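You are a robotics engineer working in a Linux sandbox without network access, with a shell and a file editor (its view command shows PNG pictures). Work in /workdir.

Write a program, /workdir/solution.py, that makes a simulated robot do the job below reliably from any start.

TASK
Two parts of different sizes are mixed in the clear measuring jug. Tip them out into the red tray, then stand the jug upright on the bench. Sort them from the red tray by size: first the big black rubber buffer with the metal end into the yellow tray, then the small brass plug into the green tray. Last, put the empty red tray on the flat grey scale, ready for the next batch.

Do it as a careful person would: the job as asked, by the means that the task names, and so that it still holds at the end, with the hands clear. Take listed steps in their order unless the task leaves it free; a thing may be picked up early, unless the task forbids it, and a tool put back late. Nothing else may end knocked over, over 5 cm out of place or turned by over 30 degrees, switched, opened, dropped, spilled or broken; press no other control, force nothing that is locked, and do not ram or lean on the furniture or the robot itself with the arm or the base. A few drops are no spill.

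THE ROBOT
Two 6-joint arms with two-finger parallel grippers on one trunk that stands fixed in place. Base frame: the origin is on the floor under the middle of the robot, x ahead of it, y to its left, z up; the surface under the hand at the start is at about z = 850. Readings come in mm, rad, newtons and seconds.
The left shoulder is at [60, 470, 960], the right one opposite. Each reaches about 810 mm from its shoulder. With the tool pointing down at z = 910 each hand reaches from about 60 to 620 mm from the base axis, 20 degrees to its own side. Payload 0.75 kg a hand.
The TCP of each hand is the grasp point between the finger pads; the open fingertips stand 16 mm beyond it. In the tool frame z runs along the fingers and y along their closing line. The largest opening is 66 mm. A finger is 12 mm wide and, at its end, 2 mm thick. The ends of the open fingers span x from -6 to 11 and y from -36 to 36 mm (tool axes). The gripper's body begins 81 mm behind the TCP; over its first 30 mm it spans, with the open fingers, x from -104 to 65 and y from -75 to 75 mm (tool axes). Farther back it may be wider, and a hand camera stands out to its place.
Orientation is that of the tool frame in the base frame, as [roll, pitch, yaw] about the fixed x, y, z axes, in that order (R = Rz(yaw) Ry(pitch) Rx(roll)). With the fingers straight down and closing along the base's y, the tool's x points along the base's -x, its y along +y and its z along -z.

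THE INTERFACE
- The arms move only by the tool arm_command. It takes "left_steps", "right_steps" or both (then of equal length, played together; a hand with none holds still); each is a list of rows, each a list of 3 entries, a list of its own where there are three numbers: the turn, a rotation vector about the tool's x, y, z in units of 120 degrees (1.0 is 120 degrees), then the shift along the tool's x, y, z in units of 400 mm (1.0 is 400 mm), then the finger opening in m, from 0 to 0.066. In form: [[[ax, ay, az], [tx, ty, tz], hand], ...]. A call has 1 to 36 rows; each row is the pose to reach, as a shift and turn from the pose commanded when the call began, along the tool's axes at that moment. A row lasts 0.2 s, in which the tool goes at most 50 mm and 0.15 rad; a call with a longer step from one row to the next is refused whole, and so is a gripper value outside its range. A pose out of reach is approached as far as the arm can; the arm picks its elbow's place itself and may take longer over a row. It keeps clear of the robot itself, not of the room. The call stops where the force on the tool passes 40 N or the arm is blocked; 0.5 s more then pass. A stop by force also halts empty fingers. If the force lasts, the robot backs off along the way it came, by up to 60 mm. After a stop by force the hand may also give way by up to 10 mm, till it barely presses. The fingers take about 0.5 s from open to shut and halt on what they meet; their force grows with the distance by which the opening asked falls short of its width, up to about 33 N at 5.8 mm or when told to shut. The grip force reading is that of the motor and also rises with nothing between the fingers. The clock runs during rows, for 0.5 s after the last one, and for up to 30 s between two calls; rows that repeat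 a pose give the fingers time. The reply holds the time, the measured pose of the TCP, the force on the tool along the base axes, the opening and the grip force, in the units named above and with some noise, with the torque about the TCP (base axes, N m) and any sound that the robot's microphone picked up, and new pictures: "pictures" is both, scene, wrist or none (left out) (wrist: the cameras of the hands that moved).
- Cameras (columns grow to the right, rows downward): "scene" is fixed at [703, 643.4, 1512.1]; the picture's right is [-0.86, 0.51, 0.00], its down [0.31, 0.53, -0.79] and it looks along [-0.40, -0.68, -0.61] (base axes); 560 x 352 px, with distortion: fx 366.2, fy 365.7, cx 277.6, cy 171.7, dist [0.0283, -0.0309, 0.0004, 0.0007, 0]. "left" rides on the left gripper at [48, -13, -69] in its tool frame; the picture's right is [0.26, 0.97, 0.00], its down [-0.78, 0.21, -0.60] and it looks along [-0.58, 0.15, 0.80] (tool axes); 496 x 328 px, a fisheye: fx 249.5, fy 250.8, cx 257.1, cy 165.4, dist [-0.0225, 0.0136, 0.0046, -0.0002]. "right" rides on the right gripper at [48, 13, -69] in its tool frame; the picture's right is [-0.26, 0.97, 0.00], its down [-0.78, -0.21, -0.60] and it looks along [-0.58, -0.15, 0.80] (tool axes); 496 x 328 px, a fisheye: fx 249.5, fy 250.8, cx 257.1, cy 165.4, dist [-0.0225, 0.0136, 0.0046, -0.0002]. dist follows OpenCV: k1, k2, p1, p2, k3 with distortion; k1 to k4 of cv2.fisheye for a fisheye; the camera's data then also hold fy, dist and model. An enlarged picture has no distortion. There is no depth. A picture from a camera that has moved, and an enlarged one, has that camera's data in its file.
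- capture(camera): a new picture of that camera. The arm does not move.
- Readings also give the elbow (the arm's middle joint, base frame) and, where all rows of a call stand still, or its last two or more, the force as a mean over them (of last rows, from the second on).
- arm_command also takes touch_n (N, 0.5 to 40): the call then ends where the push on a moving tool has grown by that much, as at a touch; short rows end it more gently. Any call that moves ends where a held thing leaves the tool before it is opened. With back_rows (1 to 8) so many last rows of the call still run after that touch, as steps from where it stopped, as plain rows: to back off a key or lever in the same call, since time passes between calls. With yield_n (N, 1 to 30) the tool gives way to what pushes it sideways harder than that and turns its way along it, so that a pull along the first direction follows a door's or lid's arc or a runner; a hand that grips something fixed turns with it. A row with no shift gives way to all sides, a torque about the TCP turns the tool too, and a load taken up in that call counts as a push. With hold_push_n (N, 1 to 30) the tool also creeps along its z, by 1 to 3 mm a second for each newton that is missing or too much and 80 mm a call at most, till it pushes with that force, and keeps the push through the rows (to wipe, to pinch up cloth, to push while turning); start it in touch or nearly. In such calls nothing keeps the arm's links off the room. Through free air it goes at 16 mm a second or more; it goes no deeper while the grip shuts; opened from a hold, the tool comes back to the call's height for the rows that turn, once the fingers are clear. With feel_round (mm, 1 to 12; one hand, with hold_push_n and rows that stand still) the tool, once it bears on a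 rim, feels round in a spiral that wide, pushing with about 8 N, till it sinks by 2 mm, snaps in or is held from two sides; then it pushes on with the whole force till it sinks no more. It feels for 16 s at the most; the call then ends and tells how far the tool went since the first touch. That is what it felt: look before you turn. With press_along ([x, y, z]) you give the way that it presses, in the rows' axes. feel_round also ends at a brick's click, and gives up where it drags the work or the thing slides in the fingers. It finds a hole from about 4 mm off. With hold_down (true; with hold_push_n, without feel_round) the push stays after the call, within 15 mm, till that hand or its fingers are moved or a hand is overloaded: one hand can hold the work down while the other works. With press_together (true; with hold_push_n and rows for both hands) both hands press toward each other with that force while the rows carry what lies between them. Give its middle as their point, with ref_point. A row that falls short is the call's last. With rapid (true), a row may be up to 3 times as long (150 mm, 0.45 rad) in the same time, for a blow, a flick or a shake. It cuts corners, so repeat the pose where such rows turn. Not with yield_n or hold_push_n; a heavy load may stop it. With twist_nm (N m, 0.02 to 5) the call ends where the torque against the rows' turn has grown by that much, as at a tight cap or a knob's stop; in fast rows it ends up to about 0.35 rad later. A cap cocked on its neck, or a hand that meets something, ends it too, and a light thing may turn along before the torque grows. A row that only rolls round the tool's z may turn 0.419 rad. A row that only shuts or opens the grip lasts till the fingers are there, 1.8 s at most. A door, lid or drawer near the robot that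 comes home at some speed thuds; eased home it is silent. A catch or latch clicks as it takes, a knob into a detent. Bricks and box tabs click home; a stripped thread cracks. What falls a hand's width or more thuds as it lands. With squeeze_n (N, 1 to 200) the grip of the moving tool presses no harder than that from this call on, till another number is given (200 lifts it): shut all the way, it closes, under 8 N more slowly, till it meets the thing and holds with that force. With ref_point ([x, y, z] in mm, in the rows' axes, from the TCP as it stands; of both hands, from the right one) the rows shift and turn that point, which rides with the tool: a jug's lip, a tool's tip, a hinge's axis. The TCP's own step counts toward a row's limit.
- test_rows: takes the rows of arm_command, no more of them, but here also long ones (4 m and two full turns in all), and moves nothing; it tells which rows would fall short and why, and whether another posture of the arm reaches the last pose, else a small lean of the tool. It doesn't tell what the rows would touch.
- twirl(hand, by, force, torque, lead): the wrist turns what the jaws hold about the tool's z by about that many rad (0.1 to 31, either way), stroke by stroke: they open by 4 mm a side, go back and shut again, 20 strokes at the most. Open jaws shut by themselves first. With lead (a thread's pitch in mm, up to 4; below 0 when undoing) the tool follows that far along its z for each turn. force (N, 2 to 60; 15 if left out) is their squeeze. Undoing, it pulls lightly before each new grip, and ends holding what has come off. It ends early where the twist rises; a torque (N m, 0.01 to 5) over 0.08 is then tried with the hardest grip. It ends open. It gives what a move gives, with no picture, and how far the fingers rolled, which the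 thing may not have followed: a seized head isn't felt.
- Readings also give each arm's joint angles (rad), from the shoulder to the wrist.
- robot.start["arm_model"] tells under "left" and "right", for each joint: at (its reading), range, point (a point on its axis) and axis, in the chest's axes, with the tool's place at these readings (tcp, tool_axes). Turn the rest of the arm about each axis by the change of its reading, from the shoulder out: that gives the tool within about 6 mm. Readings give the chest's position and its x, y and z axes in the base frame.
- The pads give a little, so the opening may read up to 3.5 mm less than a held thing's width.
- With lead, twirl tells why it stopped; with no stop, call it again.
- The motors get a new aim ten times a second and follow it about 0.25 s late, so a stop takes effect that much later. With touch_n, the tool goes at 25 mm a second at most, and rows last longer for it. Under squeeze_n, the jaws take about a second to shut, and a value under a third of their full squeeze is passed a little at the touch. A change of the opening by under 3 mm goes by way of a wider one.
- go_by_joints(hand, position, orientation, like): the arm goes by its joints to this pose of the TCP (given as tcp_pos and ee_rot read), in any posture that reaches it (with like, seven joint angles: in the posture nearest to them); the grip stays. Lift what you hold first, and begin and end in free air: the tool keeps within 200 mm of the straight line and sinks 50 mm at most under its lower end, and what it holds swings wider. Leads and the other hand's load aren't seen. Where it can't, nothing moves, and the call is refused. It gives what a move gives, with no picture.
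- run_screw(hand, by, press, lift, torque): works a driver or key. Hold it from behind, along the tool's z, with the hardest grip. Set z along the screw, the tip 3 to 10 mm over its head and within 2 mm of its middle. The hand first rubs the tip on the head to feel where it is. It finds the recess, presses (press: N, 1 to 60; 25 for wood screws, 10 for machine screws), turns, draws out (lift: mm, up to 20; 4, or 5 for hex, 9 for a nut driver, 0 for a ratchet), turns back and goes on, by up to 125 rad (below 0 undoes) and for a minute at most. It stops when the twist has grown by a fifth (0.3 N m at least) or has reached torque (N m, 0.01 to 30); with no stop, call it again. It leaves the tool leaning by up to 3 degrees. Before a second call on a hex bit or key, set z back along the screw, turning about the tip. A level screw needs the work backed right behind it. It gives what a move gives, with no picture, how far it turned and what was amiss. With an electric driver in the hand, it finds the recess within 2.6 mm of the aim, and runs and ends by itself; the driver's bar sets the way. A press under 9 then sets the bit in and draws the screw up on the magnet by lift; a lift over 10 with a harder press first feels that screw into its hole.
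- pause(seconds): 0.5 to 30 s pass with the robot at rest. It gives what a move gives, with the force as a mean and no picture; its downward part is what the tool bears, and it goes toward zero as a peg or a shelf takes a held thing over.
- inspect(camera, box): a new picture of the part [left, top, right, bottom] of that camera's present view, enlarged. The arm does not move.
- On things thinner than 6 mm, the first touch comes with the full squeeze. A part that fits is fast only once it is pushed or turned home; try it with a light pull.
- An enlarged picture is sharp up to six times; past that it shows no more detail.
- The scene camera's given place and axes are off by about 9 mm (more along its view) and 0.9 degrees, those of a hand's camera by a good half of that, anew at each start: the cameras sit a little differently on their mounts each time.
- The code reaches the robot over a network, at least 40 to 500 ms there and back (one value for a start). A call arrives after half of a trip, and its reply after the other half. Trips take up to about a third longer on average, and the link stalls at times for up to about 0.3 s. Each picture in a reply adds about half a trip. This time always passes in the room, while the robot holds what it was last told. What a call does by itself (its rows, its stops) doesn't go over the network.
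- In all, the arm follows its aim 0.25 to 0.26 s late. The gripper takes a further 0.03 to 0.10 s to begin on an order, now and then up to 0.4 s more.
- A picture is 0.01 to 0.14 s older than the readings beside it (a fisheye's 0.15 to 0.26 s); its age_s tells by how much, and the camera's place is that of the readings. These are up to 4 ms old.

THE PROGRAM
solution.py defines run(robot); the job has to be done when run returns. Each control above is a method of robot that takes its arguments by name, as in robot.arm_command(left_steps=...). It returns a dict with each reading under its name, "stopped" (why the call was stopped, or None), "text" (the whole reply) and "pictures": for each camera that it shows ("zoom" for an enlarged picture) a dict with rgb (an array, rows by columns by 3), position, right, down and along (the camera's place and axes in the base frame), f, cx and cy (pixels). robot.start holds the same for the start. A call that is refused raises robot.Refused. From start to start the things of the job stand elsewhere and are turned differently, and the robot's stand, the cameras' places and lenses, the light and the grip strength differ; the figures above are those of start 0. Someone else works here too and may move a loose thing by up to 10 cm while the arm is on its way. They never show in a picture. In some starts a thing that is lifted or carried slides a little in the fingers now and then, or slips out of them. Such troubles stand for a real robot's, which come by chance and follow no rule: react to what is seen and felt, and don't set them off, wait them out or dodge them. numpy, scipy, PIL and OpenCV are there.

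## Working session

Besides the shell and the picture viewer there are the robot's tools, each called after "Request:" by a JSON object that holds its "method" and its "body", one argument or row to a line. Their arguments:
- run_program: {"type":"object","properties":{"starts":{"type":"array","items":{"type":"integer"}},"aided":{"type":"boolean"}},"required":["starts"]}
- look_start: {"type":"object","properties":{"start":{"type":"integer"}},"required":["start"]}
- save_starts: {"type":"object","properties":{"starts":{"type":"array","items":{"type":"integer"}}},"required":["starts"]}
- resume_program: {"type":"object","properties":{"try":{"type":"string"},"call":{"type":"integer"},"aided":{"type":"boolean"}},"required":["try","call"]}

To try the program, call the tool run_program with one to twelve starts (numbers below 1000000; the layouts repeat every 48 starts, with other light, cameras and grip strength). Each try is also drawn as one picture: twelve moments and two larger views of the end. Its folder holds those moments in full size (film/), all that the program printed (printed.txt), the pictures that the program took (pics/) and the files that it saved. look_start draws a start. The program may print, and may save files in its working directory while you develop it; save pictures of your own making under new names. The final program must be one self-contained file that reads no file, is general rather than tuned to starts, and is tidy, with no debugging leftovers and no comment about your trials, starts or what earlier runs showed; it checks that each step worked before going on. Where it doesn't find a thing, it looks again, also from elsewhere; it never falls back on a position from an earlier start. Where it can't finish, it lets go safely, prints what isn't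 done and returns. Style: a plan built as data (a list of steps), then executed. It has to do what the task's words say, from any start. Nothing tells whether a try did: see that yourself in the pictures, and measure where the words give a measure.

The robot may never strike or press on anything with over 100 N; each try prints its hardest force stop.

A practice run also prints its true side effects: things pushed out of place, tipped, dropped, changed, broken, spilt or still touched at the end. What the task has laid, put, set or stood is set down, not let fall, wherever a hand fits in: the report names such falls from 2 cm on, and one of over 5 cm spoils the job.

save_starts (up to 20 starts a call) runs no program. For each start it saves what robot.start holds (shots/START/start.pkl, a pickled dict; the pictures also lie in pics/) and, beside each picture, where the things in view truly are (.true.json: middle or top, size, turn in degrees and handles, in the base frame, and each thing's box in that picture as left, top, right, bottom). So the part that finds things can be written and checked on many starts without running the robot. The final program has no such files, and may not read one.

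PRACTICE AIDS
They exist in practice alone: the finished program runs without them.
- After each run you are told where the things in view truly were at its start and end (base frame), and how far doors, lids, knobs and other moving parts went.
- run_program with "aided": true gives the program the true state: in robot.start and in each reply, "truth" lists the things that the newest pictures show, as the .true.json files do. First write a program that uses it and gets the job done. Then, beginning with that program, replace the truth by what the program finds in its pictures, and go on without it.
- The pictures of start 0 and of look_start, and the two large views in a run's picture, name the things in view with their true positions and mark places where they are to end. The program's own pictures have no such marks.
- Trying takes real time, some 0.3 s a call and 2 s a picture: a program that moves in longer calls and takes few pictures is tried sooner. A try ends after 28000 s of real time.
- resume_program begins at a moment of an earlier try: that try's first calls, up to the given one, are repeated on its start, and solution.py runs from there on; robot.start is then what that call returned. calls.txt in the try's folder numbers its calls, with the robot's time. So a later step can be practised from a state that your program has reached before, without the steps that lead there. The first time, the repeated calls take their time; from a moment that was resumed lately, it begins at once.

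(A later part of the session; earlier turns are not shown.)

View /workdir/runs/023_start3037/film.png

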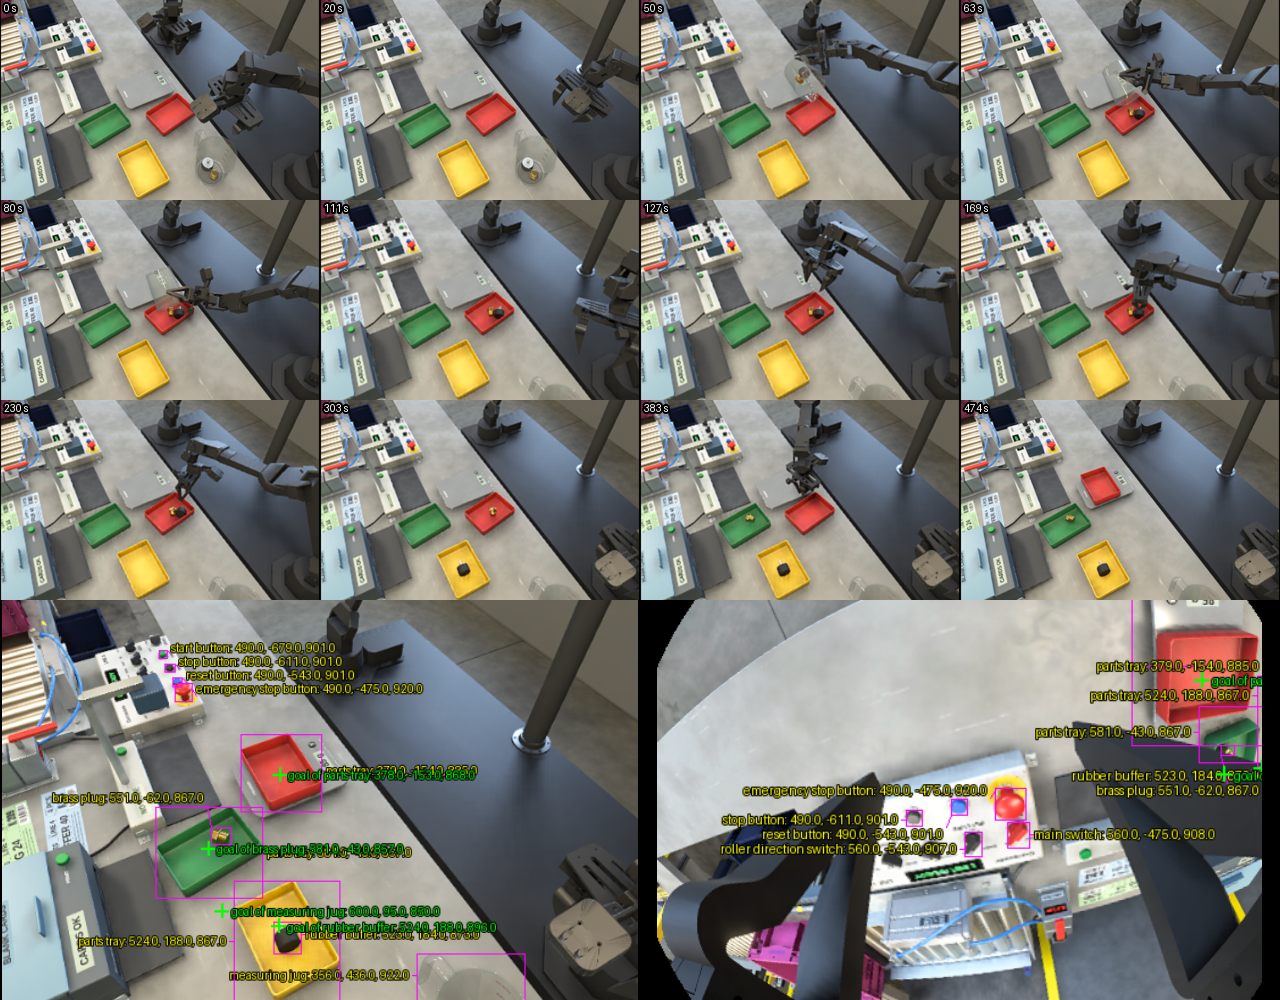

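Request:
{"method": "run_program", "body": {
  "starts": [4002,4006,4011,4014,4019,4022,4027,4030,4035,4038,4043,4046],
  "aided": false
}}

```text
start 4002: the program ran to its end; ended at 449 s after 160 calls; force stops 0; side effects: none; picture: runs/024_start4002/film.png
truly, at the start (base frame, mm): measuring jug middle [384.0, 235.0, 922.0], turned -90.0 degrees; parts tray middle [301.0, 0.0, 867.0], turned 166.0 degrees; packing top top [600.0, 95.0, 850.0], turned -90.0 degrees; rubber buffer middle [384.0, 230.0, 879.0], turned -90.0 degrees; parts tray middle [554.0, 198.0, 867.0], turned 70.0 degrees; brass plug middle [384.0, 270.0, 869.0], turned -90.0 degrees; parts tray middle [540.0, 4.0, 867.0], turned 14.0 degrees; flat scale pan top [442.0, -200.0, 869.0], turned -90.0 degrees; emergency stop button middle [490.0, -475.0, 920.0], slid to 0.0 (shut 0.0, open 8.0); reset button middle [490.0, -543.0, 901.0], slid to -0.0 (shut 0.0, open 4.0); stop button middle [490.0, -611.0, 901.0], slid to -0.0 (shut 0.0, open 4.0); main switch middle [560.0, -475.0, 908.0], turned to 90.0 degrees (shut 0.0, open 90.0); flat scale tare button middle [338.0, -255.0, 869.0], slid to -0.0 (shut 0.0, open 2.0); roller direction switch middle [560.0, -543.0, 907.0], turned to 90.0 degrees (shut 0.0, open 90.0); start button middle [490.0, -679.0, 901.0], slid to -0.0 (shut 0.0, open 4.0); mode switch middle [560.0, -611.0, 907.0], turned to 0.0 degrees (shut 0.0, open 90.0)
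truly, at the end (base frame, mm): measuring jug middle [403.0, 385.0, 922.0], turned -92.0 degrees; parts tray middle [446.0, -200.0, 887.0], turned 89.0 degrees; packing top top [600.0, 95.0, 850.0], turned -90.0 degrees; rubber buffer middle [554.0, 174.0, 874.0], turned 92.0 degrees; parts tray middle [554.0, 198.0, 867.0], turned 71.0 degrees; brass plug middle [553.0, -5.0, 869.0], turned 120.0 degrees; parts tray middle [540.0, 4.0, 867.0], turned 14.0 degrees; flat scale pan top [442.0, -200.0, 869.0], turned -90.0 degrees; emergency stop button middle [490.0, -475.0, 920.0], slid to 0.0 (shut 0.0, open 8.0); sponge middle [354.0, 600.0, 866.0]; reset button middle [490.0, -543.0, 901.0], slid to -0.0 (shut 0.0, open 4.0); stop button middle [490.0, -611.0, 901.0], slid to -0.0 (shut 0.0, open 4.0); flat scale tare button middle [338.0, -255.0, 869.0], slid to -0.0 (shut 0.0, open 2.0); microfibre cloth middle [515.0, 494.0, 862.0]; main switch middle [560.0, -475.0, 908.0], turned to 90.0 degrees (shut 0.0, open 90.0); roller direction switch middle [560.0, -543.0, 907.0], turned to 90.0 degrees (shut 0.0, open 90.0)
truly, parts that move: emergency stop button slides from 0 (shut) to 8 (open) mm: 0 at the start, 0 to 0 on the way, 0 at the end; reset button slides from 0 (shut) to 4 (open) mm: -0 at the start, -0 to -0 on the way, -0 at the end; stop button slides from 0 (shut) to 4 (open) mm: -0 at the start, -0 to -0 on the way, -0 at the end; main switch turns from 0 (shut) to 90 (open) degrees: 90 at the start, 90 to 90 on the way, 90 at the end; flat scale tare button slides from 0 (shut) to 2 (open) mm: -0 at the start, -0 to -0 on the way, -0 at the end; roller direction switch turns from 0 (shut) to 90 (open) degrees: 90 at the start, 90 to 90 on the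 way, 90 at the end; start button slides from 0 (shut) to 4 (open) mm: -0 at the start, -0 to -0 on the way, -0 at the end; mode switch turns from 0 (shut) to 90 (open) degrees: 0 at the start, 0 to 0 on the way, 0 at the end
Could not put the plug into the green tray: the right fingers came down on something.
Done.

start 4006: the program ran to its end; ended at 310 s after 142 calls; force stops 0; side effects: none; picture: runs/024_start4006/film.png
truly, at the start (base frame, mm): measuring jug middle [306.0, 185.0, 922.0], turned -90.0 degrees; parts tray middle [329.0, -49.0, 867.0], turned -110.0 degrees; packing top top [650.0, 45.0, 850.0], turned -90.0 degrees; rubber buffer middle [306.0, 180.0, 879.0], turned -90.0 degrees; parts tray middle [520.0, 162.0, 867.0], turned 74.0 degrees; brass plug middle [306.0, 220.0, 869.0], turned -90.0 degrees; parts tray middle [587.0, -68.0, 867.0], turned -114.0 degrees; flat scale pan top [364.0, -250.0, 868.0], turned -90.0 degrees; flat scale middle [346.0, -250.0, 859.0], turned -90.0 degrees; flat scale tare button middle [260.0, -305.0, 869.0], slid to -0.0 (shut 0.0, open 2.0)
truly, at the end (base frame, mm): measuring jug middle [322.0, 336.0, 922.0], turned -91.0 degrees; parts tray middle [367.0, -249.0, 885.0], turned -90.0 degrees; packing top top [650.0, 45.0, 850.0], turned -90.0 degrees; rubber buffer middle [523.0, 160.0, 873.0], turned 88.0 degrees; parts tray middle [520.0, 162.0, 867.0], turned 74.0 degrees; brass plug middle [588.0, -62.0, 867.0], turned 149.0 degrees; parts tray middle [587.0, -68.0, 867.0], turned -114.0 degrees; flat scale pan top [364.0, -250.0, 868.0], turned -90.0 degrees; flat scale tare button middle [260.0, -305.0, 869.0], slid to -0.0 (shut 0.0, open 2.0); emergency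 stop button middle [540.0, -525.0, 920.0], slid to 0.0 (shut 0.0, open 8.0); flat scale middle [346.0, -250.0, 859.0], turned -90.0 degrees; reset button middle [540.0, -593.0, 901.0], slid to -0.0 (shut 0.0, open 4.0); stop button middle [540.0, -661.0, 901.0], slid to -0.0 (shut 0.0, open 4.0); main switch middle [610.0, -525.0, 908.0], turned to 90.0 degrees (shut 0.0, open 90.0); roller direction switch middle [610.0, -593.0, 907.0], turned to 90.0 degrees (shut 0.0, open 90.0); start button middle [540.0, -729.0, 901.0], slid to -0.0 (shut 0.0, open 4.0)
truly, parts that move: flat scale tare button slides from 0 (shut) to 2 (open) mm: -0 at the start, -0 to -0 on the way, -0 at the end; emergency stop button slides from 0 (shut) to 8 (open) mm: 0 at the start, 0 to 0 on the way, 0 at the end; stop button slides from 0 (shut) to 4 (open) mm: -0 at the start, -0 to -0 on the way, -0 at the end; main switch turns from 0 (shut) to 90 (open) degrees: 90 at the start, 90 to 90 on the way, 90 at the end; roller direction switch turns from 0 (shut) to 90 (open) degrees: 90 at the start, 90 to 90 on the way, 90 at the end; start button slides from 0 (shut) to 4 (open) mm: -0 at the start, -0 to -0 on the way, -0 at the end; mode switch turns from 0 (shut) to 90 (open) degrees: 0 at the start, 0 to 0 on the way, 0 at the end; reset button slides from 0 (shut) to 4 (open) mm: -0 at the start, -0 to -0 on the way, -0 at the end
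Done.

start 4011: the program ran to its end; ended at 332 s after 141 calls; force stops 0; side effects: none; picture: runs/024_start4011/film.png
truly, at the start (base frame, mm): measuring jug middle [288.0, 285.0, 922.0], turned -90.0 degrees; parts tray middle [308.0, 50.0, 867.0], turned -90.0 degrees; packing top top [600.0, 145.0, 850.0], turned -90.0 degrees; rubber buffer middle [288.0, 280.0, 879.0], turned -90.0 degrees; parts tray middle [492.0, 252.0, 867.0], turned 155.0 degrees; brass plug middle [288.0, 320.0, 869.0], turned -90.0 degrees; parts tray middle [551.0, 51.0, 867.0], turned -27.0 degrees; flat scale pan top [346.0, -150.0, 868.0], turned -90.0 degrees; emergency stop button middle [490.0, -425.0, 920.0], slid to 0.0 (shut 0.0, open 8.0); reset button middle [490.0, -493.0, 901.0], slid to -0.0 (shut 0.0, open 4.0); stop button middle [490.0, -561.0, 901.0], slid to -0.0 (shut 0.0, open 4.0); start button middle [490.0, -629.0, 901.0], slid to -0.0 (shut 0.0, open 4.0); roller direction switch middle [560.0, -493.0, 907.0], turned to 90.0 degrees (shut 0.0, open 90.0); main switch middle [560.0, -425.0, 908.0], turned to 90.0 degrees (shut 0.0, open 90.0); mode switch middle [560.0, -561.0, 907.0], turned to 0.0 degrees (shut 0.0, open 90.0); speed dial middle [490.0, -697.0, 906.0], turned to 45.0 degrees (shut 0.0, open 90.0)
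truly, at the end (base frame, mm): measuring jug middle [307.0, 376.0, 922.0], turned -89.0 degrees; parts tray middle [347.0, -150.0, 885.0], turned -89.0 degrees; packing top top [600.0, 145.0, 850.0], turned -90.0 degrees; rubber buffer middle [501.0, 245.0, 874.0], turned -26.0 degrees; parts tray middle [492.0, 252.0, 867.0], turned 155.0 degrees; brass plug middle [553.0, 50.0, 867.0], turned 118.0 degrees; parts tray middle [551.0, 51.0, 867.0], turned -27.0 degrees; flat scale pan top [346.0, -150.0, 868.0], turned -90.0 degrees; emergency stop button middle [490.0, -425.0, 920.0], slid to 0.0 (shut 0.0, open 8.0); reset button middle [490.0, -493.0, 901.0], slid to -0.0 (shut 0.0, open 4.0); stop button middle [490.0, -561.0, 901.0], slid to -0.0 (shut 0.0, open 4.0); start button middle [490.0, -629.0, 901.0], slid to -0.0 (shut 0.0, open 4.0); roller direction switch middle [560.0, -493.0, 907.0], turned to 90.0 degrees (shut 0.0, open 90.0); main switch middle [560.0, -425.0, 908.0], turned to 90.0 degrees (shut 0.0, open 90.0); spray bottle middle [510.0, 680.0, 985.0], turned -70.0 degrees; mode switch middle [560.0, -561.0, 907.0], turned to 0.0 degrees (shut 0.0, open 90.0)
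truly, parts that move: emergency stop button slides from 0 (shut) to 8 (open) mm: 0 at the start, 0 to 0 on the way, 0 at the end; reset button slides from 0 (shut) to 4 (open) mm: -0 at the start, -0 to -0 on the way, -0 at the end; stop button slides from 0 (shut) to 4 (open) mm: -0 at the start, -0 to -0 on the way, -0 at the end; start button slides from 0 (shut) to 4 (open) mm: -0 at the start, -0 to -0 on the way, -0 at the end; roller direction switch turns from 0 (shut) to 90 (open) degrees: 90 at the start, 90 to 90 on the way, 90 at the end; main switch turns from 0 (shut) to 90 (open) degrees: 90 at the start, 90 to 90 on the way, 90 at the end; mode switch turns from 0 (shut) to 90 (open) degrees: 0 at the start, 0 to 0 on the way, 0 at the end; speed dial turns from 0 (shut) to 90 (open) degrees: 45 at the start, 45 to 45 on the way, 45 at the end
Done.

start 4014: the program ran to its end; ended at 351 s after 138 calls; force stops 0; side effects: none; picture: runs/024_start4014/film.png
truly, at the start (base frame, mm): measuring jug middle [320.0, 176.0, 922.0], turned -90.0 degrees; parts tray middle [387.0, -50.0, 867.0], turned -166.0 degrees; packing top top [600.0, 95.0, 850.0], turned -90.0 degrees; rubber buffer middle [320.0, 171.0, 879.0], turned -90.0 degrees; parts tray middle [518.0, 140.0, 867.0], turned 19.0 degrees; brass plug middle [320.0, 211.0, 869.0], turned -90.0 degrees; parts tray middle [592.0, -39.0, 867.0], turned -175.0 degrees; flat scale pan top [378.0, -259.0, 868.0], turned -90.0 degrees; flat scale middle [360.0, -259.0, 859.0], turned -90.0 degrees; flat scale tare button middle [274.0, -314.0, 869.0], slid to -0.0 (shut 0.0, open 2.0); sponge middle [290.0, 541.0, 866.0]
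truly, at the end (base frame, mm): measuring jug middle [336.0, 323.0, 922.0], turned -95.0 degrees; parts tray middle [380.0, -259.0, 885.0], turned 89.0 degrees; packing top top [600.0, 95.0, 850.0], turned -90.0 degrees; rubber buffer middle [519.0, 136.0, 874.0], turned -40.0 degrees; parts tray middle [518.0, 139.0, 867.0], turned 19.0 degrees; brass plug middle [570.0, -40.0, 867.0], turned -64.0 degrees; parts tray middle [592.0, -39.0, 867.0], turned -175.0 degrees; flat scale pan top [378.0, -259.0, 868.0], turned -90.0 degrees; emergency stop button middle [490.0, -475.0, 920.0], slid to 0.0 (shut 0.0, open 8.0); flat scale tare button middle [274.0, -314.0, 869.0], slid to -0.0 (shut 0.0, open 2.0); reset button middle [490.0, -543.0, 901.0], slid to -0.0 (shut 0.0, open 4.0); stop button middle [490.0, -611.0, 901.0], slid to -0.0 (shut 0.0, open 4.0); main switch middle [560.0, -475.0, 908.0], turned to 90.0 degrees (shut 0.0, open 90.0); flat scale middle [360.0, -259.0, 859.0], turned -90.0 degrees; roller direction switch middle [560.0, -543.0, 907.0], turned to 90.0 degrees (shut 0.0, open 90.0); start button middle [490.0, -679.0, 901.0], slid to -0.0 (shut 0.0, open 4.0)
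truly, parts that move: flat scale tare button slides from 0 (shut) to 2 (open) mm: -0 at the start, -0 to -0 on the way, -0 at the end; emergency stop button slides from 0 (shut) to 8 (open) mm: 0 at the start, 0 to 0 on the way, 0 at the end; reset button slides from 0 (shut) to 4 (open) mm: -0 at the start, -0 to -0 on the way, -0 at the end; stop button slides from 0 (shut) to 4 (open) mm: -0 at the start, -0 to -0 on the way, -0 at the end; main switch turns from 0 (shut) to 90 (open) degrees: 90 at the start, 90 to 90 on the way, 90 at the end; roller direction switch turns from 0 (shut) to 90 (open) degrees: 90 at the start, 90 to 90 on the way, 90 at the end; start button slides from 0 (shut) to 4 (open) mm: -0 at the start, -0 to -0 on the way, -0 at the end; read button slides from 0 (shut) to 4 (open) mm: -0 at the start, -0 to -0 on the way, -0 at the end
Done.

start 4019: the program ran to its end; ended at 353 s after 140 calls; force stops 0; side effects: none; picture: runs/024_start4019/film.png
truly, at the start (base frame, mm): measuring jug middle [334.0, 235.0, 922.0], turned -90.0 degrees; parts tray middle [386.0, -30.0, 867.0], turned -179.0 degrees; packing top top [650.0, 95.0, 850.0], turned -90.0 degrees; rubber buffer middle [334.0, 230.0, 879.0], turned -90.0 degrees; parts tray middle [522.0, 199.0, 867.0], turned 144.0 degrees; brass plug middle [334.0, 270.0, 869.0], turned -90.0 degrees; parts tray middle [544.0, 0.0, 867.0], turned -90.0 degrees; flat scale pan top [392.0, -200.0, 868.0], turned -90.0 degrees; flat scale middle [374.0, -200.0, 859.0], turned -90.0 degrees; flat scale tare button middle [288.0, -255.0, 869.0], slid to -0.0 (shut 0.0, open 2.0)
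truly, at the end (base frame, mm): measuring jug middle [358.0, 382.0, 922.0], turned -90.0 degrees; parts tray middle [393.0, -197.0, 885.0], turned 91.0 degrees; packing top top [650.0, 95.0, 850.0], turned -90.0 degrees; rubber buffer middle [519.0, 191.0, 879.0], turned -126.0 degrees; parts tray middle [521.0, 200.0, 867.0], turned 144.0 degrees; brass plug middle [513.0, 1.0, 869.0], turned 20.0 degrees; parts tray middle [544.0, 0.0, 867.0], turned -90.0 degrees; flat scale pan top [392.0, -200.0, 868.0], turned -90.0 degrees; emergency stop button middle [540.0, -475.0, 920.0], slid to 0.0 (shut 0.0, open 8.0); flat scale tare button middle [288.0, -255.0, 869.0], slid to -0.0 (shut 0.0, open 2.0); reset button middle [540.0, -543.0, 901.0], slid to -0.0 (shut 0.0, open 4.0); stop button middle [540.0, -611.0, 901.0], slid to -0.0 (shut 0.0, open 4.0); flat scale middle [374.0, -200.0, 859.0], turned -90.0 degrees; main switch middle [610.0, -475.0, 908.0], turned to 90.0 degrees (shut 0.0, open 90.0); roller direction switch middle [610.0, -543.0, 907.0], turned to 90.0 degrees (shut 0.0, open 90.0); start button middle [540.0, -679.0, 901.0], slid to -0.0 (shut 0.0, open 4.0)
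truly, parts that move: flat scale tare button slides from 0 (shut) to 2 (open) mm: -0 at the start, -0 to -0 on the way, -0 at the end; emergency stop button slides from 0 (shut) to 8 (open) mm: 0 at the start, 0 to 0 on the way, 0 at the end; stop button slides from 0 (shut) to 4 (open) mm: -0 at the start, -0 to -0 on the way, -0 at the end; main switch turns from 0 (shut) to 90 (open) degrees: 90 at the start, 90 to 90 on the way, 90 at the end; start button slides from 0 (shut) to 4 (open) mm: -0 at the start, -0 to -0 on the way, -0 at the end; roller direction switch turns from 0 (shut) to 90 (open) degrees: 90 at the start, 90 to 90 on the way, 90 at the end; mode switch turns from 0 (shut) to 90 (open) degrees: 0 at the start, 0 to 0 on the way, 0 at the end; reset button slides from 0 (shut) to 4 (open) mm: -0 at the start, -0 to -0 on the way, -0 at the end
Done.

start 4022: the program ran to its end; ended at 340 s after 146 calls; force stops 0; side effects: none; picture: runs/024_start4022/film.png
truly, at the start (base frame, mm): measuring jug middle [320.0, 176.0, 922.0], turned -90.0 degrees; parts tray middle [338.0, -79.0, 867.0], turned 179.0 degrees; packing top top [600.0, 95.0, 850.0], turned -90.0 degrees; rubber buffer middle [320.0, 171.0, 879.0], turned -90.0 degrees; parts tray middle [502.0, 148.0, 867.0], turned -135.0 degrees; brass plug middle [320.0, 211.0, 869.0], turned -90.0 degrees; parts tray middle [539.0, -57.0, 867.0], turned -15.0 degrees; flat scale pan top [378.0, -259.0, 868.0], turned -90.0 degrees; flat scale middle [360.0, -259.0, 859.0], turned -90.0 degrees; flat scale tare button middle [274.0, -314.0, 869.0], slid to -0.0 (shut 0.0, open 2.0); sponge middle [290.0, 541.0, 866.0]
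truly, at the end (base frame, mm): measuring jug middle [338.0, 329.0, 922.0], turned -93.0 degrees; parts tray middle [381.0, -257.0, 885.0], turned 90.0 degrees; packing top top [600.0, 95.0, 850.0], turned -90.0 degrees; rubber buffer middle [458.0, 104.0, 879.0], turned 7.0 degrees; parts tray middle [500.0, 146.0, 867.0], turned -135.0 degrees; brass plug middle [541.0, -32.0, 869.0], turned 13.0 degrees; parts tray middle [539.0, -57.0, 867.0], turned -15.0 degrees; flat scale pan top [378.0, -259.0, 868.0], turned -90.0 degrees; sponge middle [290.0, 541.0, 866.0]; emergency stop button middle [490.0, -475.0, 920.0], slid to 0.0 (shut 0.0, open 8.0); flat scale tare button middle [274.0, -314.0, 869.0], slid to -0.0 (shut 0.0, open 2.0); reset button middle [490.0, -543.0, 901.0], slid to -0.0 (shut 0.0, open 4.0); stop button middle [490.0, -611.0, 901.0], slid to -0.0 (shut 0.0, open 4.0); flat scale middle [360.0, -259.0, 859.0], turned -90.0 degrees; microfibre cloth middle [515.0, 494.0, 862.0]; main switch middle [560.0, -475.0, 908.0], turned to 90.0 degrees (shut 0.0, open 90.0)
truly, parts that move: flat scale tare button slides from 0 (shut) to 2 (open) mm: -0 at the start, -0 to -0 on the way, -0 at the end; emergency stop button slides from 0 (shut) to 8 (open) mm: 0 at the start, 0 to 0 on the way, 0 at the end; reset button slides from 0 (shut) to 4 (open) mm: -0 at the start, -0 to -0 on the way, -0 at the end; stop button slides from 0 (shut) to 4 (open) mm: -0 at the start, -0 to -0 on the way, -0 at the end; main switch turns from 0 (shut) to 90 (open) degrees: 90 at the start, 90 to 90 on the way, 90 at the end; roller direction switch turns from 0 (shut) to 90 (open) degrees: 90 at the start, 90 to 90 on the way, 90 at the end; start button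 slides from 0 (shut) to 4 (open) mm: -0 at the start, -0 to -0 on the way, -0 at the end; read button slides from 0 (shut) to 4 (open) mm: -0 at the start, -0 to -0 on the way, -0 at the end
Done.

start 4027: the program ran to its end; ended at 312 s after 138 calls; force stops 0; side effects: none; picture: runs/024_start4027/film.png
truly, at the start (base frame, mm): measuring jug middle [320.0, 192.0, 922.0], turned -90.0 degrees; parts tray middle [286.0, -40.0, 867.0], turned 77.0 degrees; packing top top [600.0, 95.0, 850.0], turned -90.0 degrees; rubber buffer middle [320.0, 187.0, 879.0], turned -90.0 degrees; parts tray middle [501.0, 168.0, 867.0], turned -50.0 degrees; brass plug middle [320.0, 227.0, 869.0], turned -90.0 degrees; parts tray middle [575.0, -43.0, 867.0], turned -23.0 degrees; flat scale pan top [378.0, -243.0, 868.0], turned -90.0 degrees; emergency stop button middle [490.0, -475.0, 920.0], slid to 0.0 (shut 0.0, open 8.0); reset button middle [490.0, -543.0, 901.0], slid to -0.0 (shut 0.0, open 4.0); flat scale tare button middle [274.0, -298.0, 869.0], slid to -0.0 (shut 0.0, open 2.0); stop button middle [490.0, -611.0, 901.0], slid to -0.0 (shut 0.0, open 4.0); main switch middle [560.0, -475.0, 908.0], turned to 90.0 degrees (shut 0.0, open 90.0); roller direction switch middle [560.0, -543.0, 907.0], turned to 90.0 degrees (shut 0.0, open 90.0); flat scale middle [360.0, -243.0, 859.0], turned -90.0 degrees; start button middle [490.0, -679.0, 901.0], slid to -0.0 (shut 0.0, open 4.0)
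truly, at the end (base frame, mm): measuring jug middle [337.0, 343.0, 922.0], turned -91.0 degrees; parts tray middle [381.0, -244.0, 885.0], turned 89.0 degrees; packing top top [600.0, 95.0, 850.0], turned -90.0 degrees; rubber buffer middle [507.0, 167.0, 874.0], turned -32.0 degrees; parts tray middle [501.0, 168.0, 867.0], turned -50.0 degrees; brass plug middle [562.0, -32.0, 867.0], turned -13.0 degrees; parts tray middle [575.0, -43.0, 867.0], turned -23.0 degrees; flat scale pan top [378.0, -243.0, 868.0], turned -90.0 degrees; emergency stop button middle [490.0, -475.0, 920.0], slid to 0.0 (shut 0.0, open 8.0); flat scale tare button middle [274.0, -298.0, 869.0], slid to -0.0 (shut 0.0, open 2.0); reset button middle [490.0, -543.0, 901.0], slid to -0.0 (shut 0.0, open 4.0); stop button middle [490.0, -611.0, 901.0], slid to -0.0 (shut 0.0, open 4.0); main switch middle [560.0, -475.0, 908.0], turned to 90.0 degrees (shut 0.0, open 90.0); flat scale middle [360.0, -243.0, 859.0], turned -90.0 degrees; roller direction switch middle [560.0, -543.0, 907.0], turned to 90.0 degrees (shut 0.0, open 90.0); start button middle [490.0, -679.0, 901.0], slid to -0.0 (shut 0.0, open 4.0)
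truly, parts that move: emergency stop button slides from 0 (shut) to 8 (open) mm: 0 at the start, 0 to 0 on the way, 0 at the end; reset button slides from 0 (shut) to 4 (open) mm: -0 at the start, -0 to -0 on the way, -0 at the end; flat scale tare button slides from 0 (shut) to 2 (open) mm: -0 at the start, -0 to -0 on the way, -0 at the end; stop button slides from 0 (shut) to 4 (open) mm: -0 at the start, -0 to -0 on the way, -0 at the end; main switch turns from 0 (shut) to 90 (open) degrees: 90 at the start, 90 to 90 on the way, 90 at the end; roller direction switch turns from 0 (shut) to 90 (open) degrees: 90 at the start, 90 to 90 on the way, 90 at the end; start button slides from 0 (shut) to 4 (open) mm: -0 at the start, -0 to -0 on the way, -0 at the end; mode switch turns from 0 (shut) to 90 (open) degrees: 0 at the start, 0 to 0 on the way, 0 at the end
Done.

start 4030: the program ran to its end; ended at 365 s after 161 calls; force stops 0; side effects: none; picture: runs/024_start4030/film.png
truly, at the start (base frame, mm): measuring jug middle [373.0, 235.0, 922.0], turned -90.0 degrees; parts tray middle [296.0, 15.0, 867.0], turned -52.0 degrees; packing top top [600.0, 95.0, 850.0], turned -90.0 degrees; rubber buffer middle [373.0, 230.0, 879.0], turned -90.0 degrees; parts tray middle [559.0, 201.0, 867.0], turned 94.0 degrees; brass plug middle [373.0, 270.0, 869.0], turned -90.0 degrees; parts tray middle [553.0, -31.0, 867.0], turned -177.0 degrees; flat scale pan top [431.0, -200.0, 868.0], turned -90.0 degrees; emergency stop button middle [490.0, -475.0, 920.0], slid to 0.0 (shut 0.0, open 8.0); reset button middle [490.0, -543.0, 901.0], slid to -0.0 (shut 0.0, open 4.0); stop button middle [490.0, -611.0, 901.0], slid to -0.0 (shut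 0.0, open 4.0); main switch middle [560.0, -475.0, 908.0], turned to 90.0 degrees (shut 0.0, open 90.0); flat scale tare button middle [327.0, -255.0, 869.0], slid to -0.0 (shut 0.0, open 2.0); roller direction switch middle [560.0, -543.0, 907.0], turned to 90.0 degrees (shut 0.0, open 90.0); start button middle [490.0, -679.0, 901.0], slid to -0.0 (shut 0.0, open 4.0); mode switch middle [560.0, -611.0, 907.0], turned to 0.0 degrees (shut 0.0, open 90.0)
truly, at the end (base frame, mm): measuring jug middle [391.0, 388.0, 922.0], turned -93.0 degrees; parts tray middle [431.0, -201.0, 885.0], turned -90.0 degrees; packing top top [600.0, 95.0, 850.0], turned -90.0 degrees; rubber buffer middle [559.0, 201.0, 873.0], turned -89.0 degrees; parts tray middle [559.0, 201.0, 867.0], turned 94.0 degrees; brass plug middle [559.0, -14.0, 867.0], turned -173.0 degrees; parts tray middle [552.0, -30.0, 867.0], turned -178.0 degrees; flat scale pan top [431.0, -200.0, 868.0], turned -90.0 degrees; emergency stop button middle [490.0, -475.0, 920.0], slid to 0.0 (shut 0.0, open 8.0); sponge middle [343.0, 600.0, 866.0]; reset button middle [490.0, -543.0, 901.0], slid to -0.0 (shut 0.0, open 4.0); spray bottle middle [510.0, 630.0, 985.0], turned -70.0 degrees; stop button middle [490.0, -611.0, 901.0], slid to -0.0 (shut 0.0, open 4.0); flat scale tare button middle [327.0, -255.0, 869.0], slid to -0.0 (shut 0.0, open 2.0); main switch middle [560.0, -475.0, 908.0], turned to 90.0 degrees (shut 0.0, open 90.0); microfibre cloth middle [515.0, 494.0, 862.0]
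truly, parts that move: emergency stop button slides from 0 (shut) to 8 (open) mm: 0 at the start, 0 to 0 on the way, 0 at the end; reset button slides from 0 (shut) to 4 (open) mm: -0 at the start, -0 to -0 on the way, -0 at the end; stop button slides from 0 (shut) to 4 (open) mm: -0 at the start, -0 to -0 on the way, -0 at the end; main switch turns from 0 (shut) to 90 (open) degrees: 90 at the start, 90 to 90 on the way, 90 at the end; flat scale tare button slides from 0 (shut) to 2 (open) mm: -0 at the start, -0 to -0 on the way, -0 at the end; roller direction switch turns from 0 (shut) to 90 (open) degrees: 90 at the start, 90 to 90 on the way, 90 at the end; start button slides from 0 (shut) to 4 (open) mm: -0 at the start, -0 to -0 on the way, -0 at the end; mode switch turns from 0 (shut) to 90 (open) degrees: 0 at the start, 0 to 0 on the way, 0 at the end
Could not put the plug into the green tray: it slipped from the right hand.
Done.

start 4035: the program ran to its end; ended at 359 s after 138 calls; force stops 0; side effects: none; picture: runs/024_start4035/film.png
truly, at the start (base frame, mm): measuring jug middle [320.0, 194.0, 922.0], turned -90.0 degrees; parts tray middle [350.0, -27.0, 867.0], turned 55.0 degrees; packing top top [600.0, 95.0, 850.0], turned -90.0 degrees; rubber buffer middle [320.0, 189.0, 879.0], turned -90.0 degrees; parts tray middle [510.0, 173.0, 867.0], turned -18.0 degrees; brass plug middle [320.0, 229.0, 869.0], turned -90.0 degrees; parts tray middle [556.0, -21.0, 867.0], turned -106.0 degrees; flat scale pan top [378.0, -241.0, 868.0], turned -90.0 degrees; flat scale middle [360.0, -241.0, 859.0], turned -90.0 degrees; flat scale tare button middle [274.0, -296.0, 869.0], slid to -0.0 (shut 0.0, open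 2.0); sponge middle [290.0, 559.0, 866.0]
truly, at the end (base frame, mm): measuring jug middle [336.0, 348.0, 922.0], turned -95.0 degrees; parts tray middle [382.0, -240.0, 885.0], turned 90.0 degrees; packing top top [600.0, 95.0, 850.0], turned -90.0 degrees; rubber buffer middle [509.0, 174.0, 874.0], turned 147.0 degrees; parts tray middle [510.0, 173.0, 867.0], turned -18.0 degrees; brass plug middle [529.0, -13.0, 867.0], turned -49.0 degrees; parts tray middle [556.0, -21.0, 867.0], turned -106.0 degrees; flat scale pan top [378.0, -241.0, 868.0], turned -90.0 degrees; sponge middle [290.0, 559.0, 866.0]; emergency stop button middle [490.0, -475.0, 920.0], slid to 0.0 (shut 0.0, open 8.0); flat scale tare button middle [274.0, -296.0, 869.0], slid to -0.0 (shut 0.0, open 2.0); reset button middle [490.0, -543.0, 901.0], slid to -0.0 (shut 0.0, open 4.0); stop button middle [490.0, -611.0, 901.0], slid to -0.0 (shut 0.0, open 4.0); main switch middle [560.0, -475.0, 908.0], turned to 90.0 degrees (shut 0.0, open 90.0); roller direction switch middle [560.0, -543.0, 907.0], turned to 90.0 degrees (shut 0.0, open 90.0); flat scale middle [360.0, -241.0, 859.0], turned -90.0 degrees
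truly, parts that move: flat scale tare button slides from 0 (shut) to 2 (open) mm: -0 at the start, -0 to -0 on the way, -0 at the end; emergency stop button slides from 0 (shut) to 8 (open) mm: 0 at the start, 0 to 0 on the way, 0 at the end; stop button slides from 0 (shut) to 4 (open) mm: -0 at the start, -0 to -0 on the way, -0 at the end; roller direction switch turns from 0 (shut) to 90 (open) degrees: 90 at the start, 90 to 90 on the way, 90 at the end; start button slides from 0 (shut) to 4 (open) mm: -0 at the start, -0 to -0 on the way, -0 at the end; mode switch turns from 0 (shut) to 90 (open) degrees: 0 at the start, 0 to 0 on the way, 0 at the end; speed dial turns from 0 (shut) to 90 (open) degrees: 45 at the start, 45 to 45 on the way, 45 at the end; reset button slides from 0 (shut) to 4 (open) mm: -0 at the start, -0 to -0 on the way, -0 at the end
Done.

start 4038: the program ran to its end; ended at 436 s after 199 calls; force stops 5, the hardest at 40 N; side effects: none; picture: runs/024_start4038/film.png
truly, at the start (base frame, mm): measuring jug middle [286.0, 135.0, 922.0], turned -90.0 degrees; parts tray middle [312.0, -106.0, 867.0], turned -15.0 degrees; packing top top [600.0, -5.0, 850.0], turned -90.0 degrees; rubber buffer middle [286.0, 130.0, 879.0], turned -90.0 degrees; parts tray middle [451.0, 94.0, 867.0], turned -4.0 degrees; brass plug middle [286.0, 170.0, 869.0], turned -90.0 degrees; parts tray middle [575.0, -132.0, 867.0], turned -22.0 degrees; flat scale pan top [344.0, -300.0, 868.0], turned -90.0 degrees; flat scale middle [326.0, -300.0, 859.0], turned -90.0 degrees; flat scale tare button middle [240.0, -355.0, 869.0], slid to -0.0 (shut 0.0, open 2.0)
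truly, at the end (base frame, mm): measuring jug middle [316.0, 381.0, 922.0], turned -93.0 degrees; parts tray middle [348.0, -297.0, 885.0], turned -90.0 degrees; packing top top [600.0, -5.0, 850.0], turned -90.0 degrees; rubber buffer middle [455.0, 102.0, 873.0], turned -30.0 degrees; parts tray middle [451.0, 94.0, 867.0], turned -4.0 degrees; brass plug middle [584.0, -137.0, 867.0], turned 160.0 degrees; parts tray middle [575.0, -132.0, 867.0], turned -22.0 degrees; flat scale pan top [344.0, -300.0, 868.0], turned -90.0 degrees; sponge middle [256.0, 500.0, 866.0]; flat scale tare button middle [240.0, -355.0, 869.0], slid to -0.0 (shut 0.0, open 2.0); spray bottle middle [510.0, 530.0, 985.0], turned -70.0 degrees; emergency stop button middle [490.0, -575.0, 920.0], slid to 0.0 (shut 0.0, open 8.0); flat scale middle [326.0, -300.0, 859.0], turned -90.0 degrees; reset button middle [490.0, -643.0, 901.0], slid to -0.0 (shut 0.0, open 4.0); main switch middle [560.0, -575.0, 908.0], turned to 90.0 degrees (shut 0.0, open 90.0); microfibre cloth middle [515.0, 394.0, 862.0]
truly, parts that move: flat scale tare button slides from 0 (shut) to 2 (open) mm: -0 at the start, -0 to -0 on the way, -0 at the end; emergency stop button slides from 0 (shut) to 8 (open) mm: 0 at the start, 0 to 0 on the way, 0 at the end; reset button slides from 0 (shut) to 4 (open) mm: -0 at the start, -0 to -0 on the way, -0 at the end; main switch turns from 0 (shut) to 90 (open) degrees: 90 at the start, 90 to 90 on the way, 90 at the end; stop button slides from 0 (shut) to 4 (open) mm: -0 at the start, -0 to -0 on the way, -0 at the end; roller direction switch turns from 0 (shut) to 90 (open) degrees: 90 at the start, 90 to 90 on the way, 90 at the end; mode switch turns from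 0 (shut) to 90 (open) degrees: 0 at the start, 0 to 0 on the way, 0 at the end; print button slides from 0 (shut) to 4 (open) mm: -0 at the start, -0 to -0 on the way, -0 at the end
Could not tip the parts into the red tray and stand the jug upright: the left arm met something.
Could not put the buffer into the yellow tray: it slipped from the left hand.
Done.

start 4043: the program ran to its end; ended at 362 s after 166 calls; force stops 0; side effects: none; picture: runs/024_start4043/film.png
truly, at the start (base frame, mm): measuring jug middle [277.0, 285.0, 922.0], turned -90.0 degrees; parts tray middle [332.0, 49.0, 867.0], turned 162.0 degrees; packing top top [600.0, 145.0, 850.0], turned -90.0 degrees; rubber buffer middle [277.0, 280.0, 879.0], turned -90.0 degrees; parts tray middle [487.0, 263.0, 867.0], turned -67.0 degrees; brass plug middle [277.0, 320.0, 869.0], turned -90.0 degrees; parts tray middle [546.0, 73.0, 867.0], turned 178.0 degrees; flat scale pan top [335.0, -150.0, 868.0], turned -90.0 degrees; emergency stop button middle [490.0, -425.0, 920.0], slid to 0.0 (shut 0.0, open 8.0); reset button middle [490.0, -493.0, 901.0], slid to -0.0 (shut 0.0, open 4.0); stop button middle [490.0, -561.0, 901.0], slid to -0.0 (shut 0.0, open 4.0); start button middle [490.0, -629.0, 901.0], slid to -0.0 (shut 0.0, open 4.0); roller direction switch middle [560.0, -493.0, 907.0], turned to 90.0 degrees (shut 0.0, open 90.0); main switch middle [560.0, -425.0, 908.0], turned to 90.0 degrees (shut 0.0, open 90.0); mode switch middle [560.0, -561.0, 907.0], turned to 0.0 degrees (shut 0.0, open 90.0); speed dial middle [490.0, -697.0, 906.0], turned to 45.0 degrees (shut 0.0, open 90.0)
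truly, at the end (base frame, mm): measuring jug middle [298.0, 376.0, 922.0], turned -93.0 degrees; parts tray middle [335.0, -150.0, 885.0], turned 90.0 degrees; packing top top [600.0, 145.0, 850.0], turned -90.0 degrees; rubber buffer middle [490.0, 261.0, 874.0], turned 125.0 degrees; parts tray middle [487.0, 263.0, 867.0], turned -67.0 degrees; brass plug middle [553.0, 69.0, 867.0], turned 91.0 degrees; parts tray middle [546.0, 73.0, 867.0], turned 178.0 degrees; flat scale pan top [335.0, -150.0, 868.0], turned -90.0 degrees; emergency stop button middle [490.0, -425.0, 920.0], slid to 0.0 (shut 0.0, open 8.0); reset button middle [490.0, -493.0, 901.0], slid to -0.0 (shut 0.0, open 4.0); sponge middle [247.0, 650.0, 866.0]; stop button middle [490.0, -561.0, 901.0], slid to -0.0 (shut 0.0, open 4.0); start button middle [490.0, -629.0, 901.0], slid to -0.0 (shut 0.0, open 4.0); main switch middle [560.0, -425.0, 908.0], turned to 90.0 degrees (shut 0.0, open 90.0); roller direction switch middle [560.0, -493.0, 907.0], turned to 90.0 degrees (shut 0.0, open 90.0); flat scale tare button middle [231.0, -205.0, 869.0], slid to -0.0 (shut 0.0, open 2.0)
truly, parts that move: emergency stop button slides from 0 (shut) to 8 (open) mm: 0 at the start, 0 to 0 on the way, 0 at the end; reset button slides from 0 (shut) to 4 (open) mm: -0 at the start, -0 to -0 on the way, -0 at the end; stop button slides from 0 (shut) to 4 (open) mm: -0 at the start, -0 to -0 on the way, -0 at the end; start button slides from 0 (shut) to 4 (open) mm: -0 at the start, -0 to -0 on the way, -0 at the end; roller direction switch turns from 0 (shut) to 90 (open) degrees: 90 at the start, 90 to 90 on the way, 90 at the end; main switch turns from 0 (shut) to 90 (open) degrees: 90 at the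 start, 90 to 90 on the way, 90 at the end; mode switch turns from 0 (shut) to 90 (open) degrees: 0 at the start, 0 to 0 on the way, 0 at the end; speed dial turns from 0 (shut) to 90 (open) degrees: 45 at the start, 45 to 45 on the way, 45 at the end
Could not put the plug into the green tray: it slipped from the left hand.
Done.

start 4046: the program ran to its end; ended at 387 s after 141 calls; force stops 0; side effects: none; picture: runs/024_start4046/film.png
truly, at the start (base frame, mm): measuring jug middle [373.0, 235.0, 922.0], turned -90.0 degrees; parts tray middle [308.0, 3.0, 867.0], turned -156.0 degrees; packing top top [600.0, 95.0, 850.0], turned -90.0 degrees; rubber buffer middle [373.0, 230.0, 879.0], turned -90.0 degrees; parts tray middle [570.0, 212.0, 867.0], turned 173.0 degrees; brass plug middle [373.0, 270.0, 869.0], turned -90.0 degrees; parts tray middle [583.0, 0.0, 867.0], turned -90.0 degrees; flat scale pan top [431.0, -200.0, 868.0], turned -90.0 degrees; emergency stop button middle [490.0, -475.0, 920.0], slid to 0.0 (shut 0.0, open 8.0); reset button middle [490.0, -543.0, 901.0], slid to -0.0 (shut 0.0, open 4.0); stop button middle [490.0, -611.0, 901.0], slid to -0.0 (shut 0.0, open 4.0); main switch middle [560.0, -475.0, 908.0], turned to 90.0 degrees (shut 0.0, open 90.0); flat scale tare button middle [327.0, -255.0, 869.0], slid to -0.0 (shut 0.0, open 2.0); roller direction switch middle [560.0, -543.0, 907.0], turned to 90.0 degrees (shut 0.0, open 90.0); start button middle [490.0, -679.0, 901.0], slid to -0.0 (shut 0.0, open 4.0); mode switch middle [560.0, -611.0, 907.0], turned to 0.0 degrees (shut 0.0, open 90.0)
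truly, at the end (base frame, mm): measuring jug middle [391.0, 384.0, 922.0], turned -91.0 degrees; parts tray middle [431.0, -198.0, 885.0], turned 90.0 degrees; packing top top [600.0, 95.0, 850.0], turned -90.0 degrees; rubber buffer middle [569.0, 203.0, 873.0], turned -31.0 degrees; parts tray middle [570.0, 212.0, 867.0], turned 173.0 degrees; brass plug middle [609.0, 13.0, 867.0], turned 62.0 degrees; parts tray middle [583.0, 0.0, 867.0], turned -90.0 degrees; flat scale pan top [431.0, -200.0, 868.0], turned -90.0 degrees; emergency stop button middle [490.0, -475.0, 920.0], slid to 0.0 (shut 0.0, open 8.0); sponge middle [343.0, 600.0, 866.0]; reset button middle [490.0, -543.0, 901.0], slid to -0.0 (shut 0.0, open 4.0); flat scale tare button middle [327.0, -255.0, 869.0], slid to -0.0 (shut 0.0, open 2.0); stop button middle [490.0, -611.0, 901.0], slid to -0.0 (shut 0.0, open 4.0); main switch middle [560.0, -475.0, 908.0], turned to 90.0 degrees (shut 0.0, open 90.0); roller direction switch middle [560.0, -543.0, 907.0], turned to 90.0 degrees (shut 0.0, open 90.0); microfibre cloth middle [515.0, 494.0, 862.0]
truly, parts that move: emergency stop button slides from 0 (shut) to 8 (open) mm: 0 at the start, 0 to 0 on the way, 0 at the end; reset button slides from 0 (shut) to 4 (open) mm: -0 at the start, -0 to -0 on the way, -0 at the end; stop button slides from 0 (shut) to 4 (open) mm: -0 at the start, -0 to -0 on the way, -0 at the end; main switch turns from 0 (shut) to 90 (open) degrees: 90 at the start, 90 to 90 on the way, 90 at the end; flat scale tare button slides from 0 (shut) to 2 (open) mm: -0 at the start, -0 to -0 on the way, -0 at the end; roller direction switch turns from 0 (shut) to 90 (open) degrees: 90 at the start, 90 to 90 on the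 way, 90 at the end; start button slides from 0 (shut) to 4 (open) mm: -0 at the start, -0 to -0 on the way, -0 at the end; mode switch turns from 0 (shut) to 90 (open) degrees: 0 at the start, 0 to 0 on the way, 0 at the end
Done.
```

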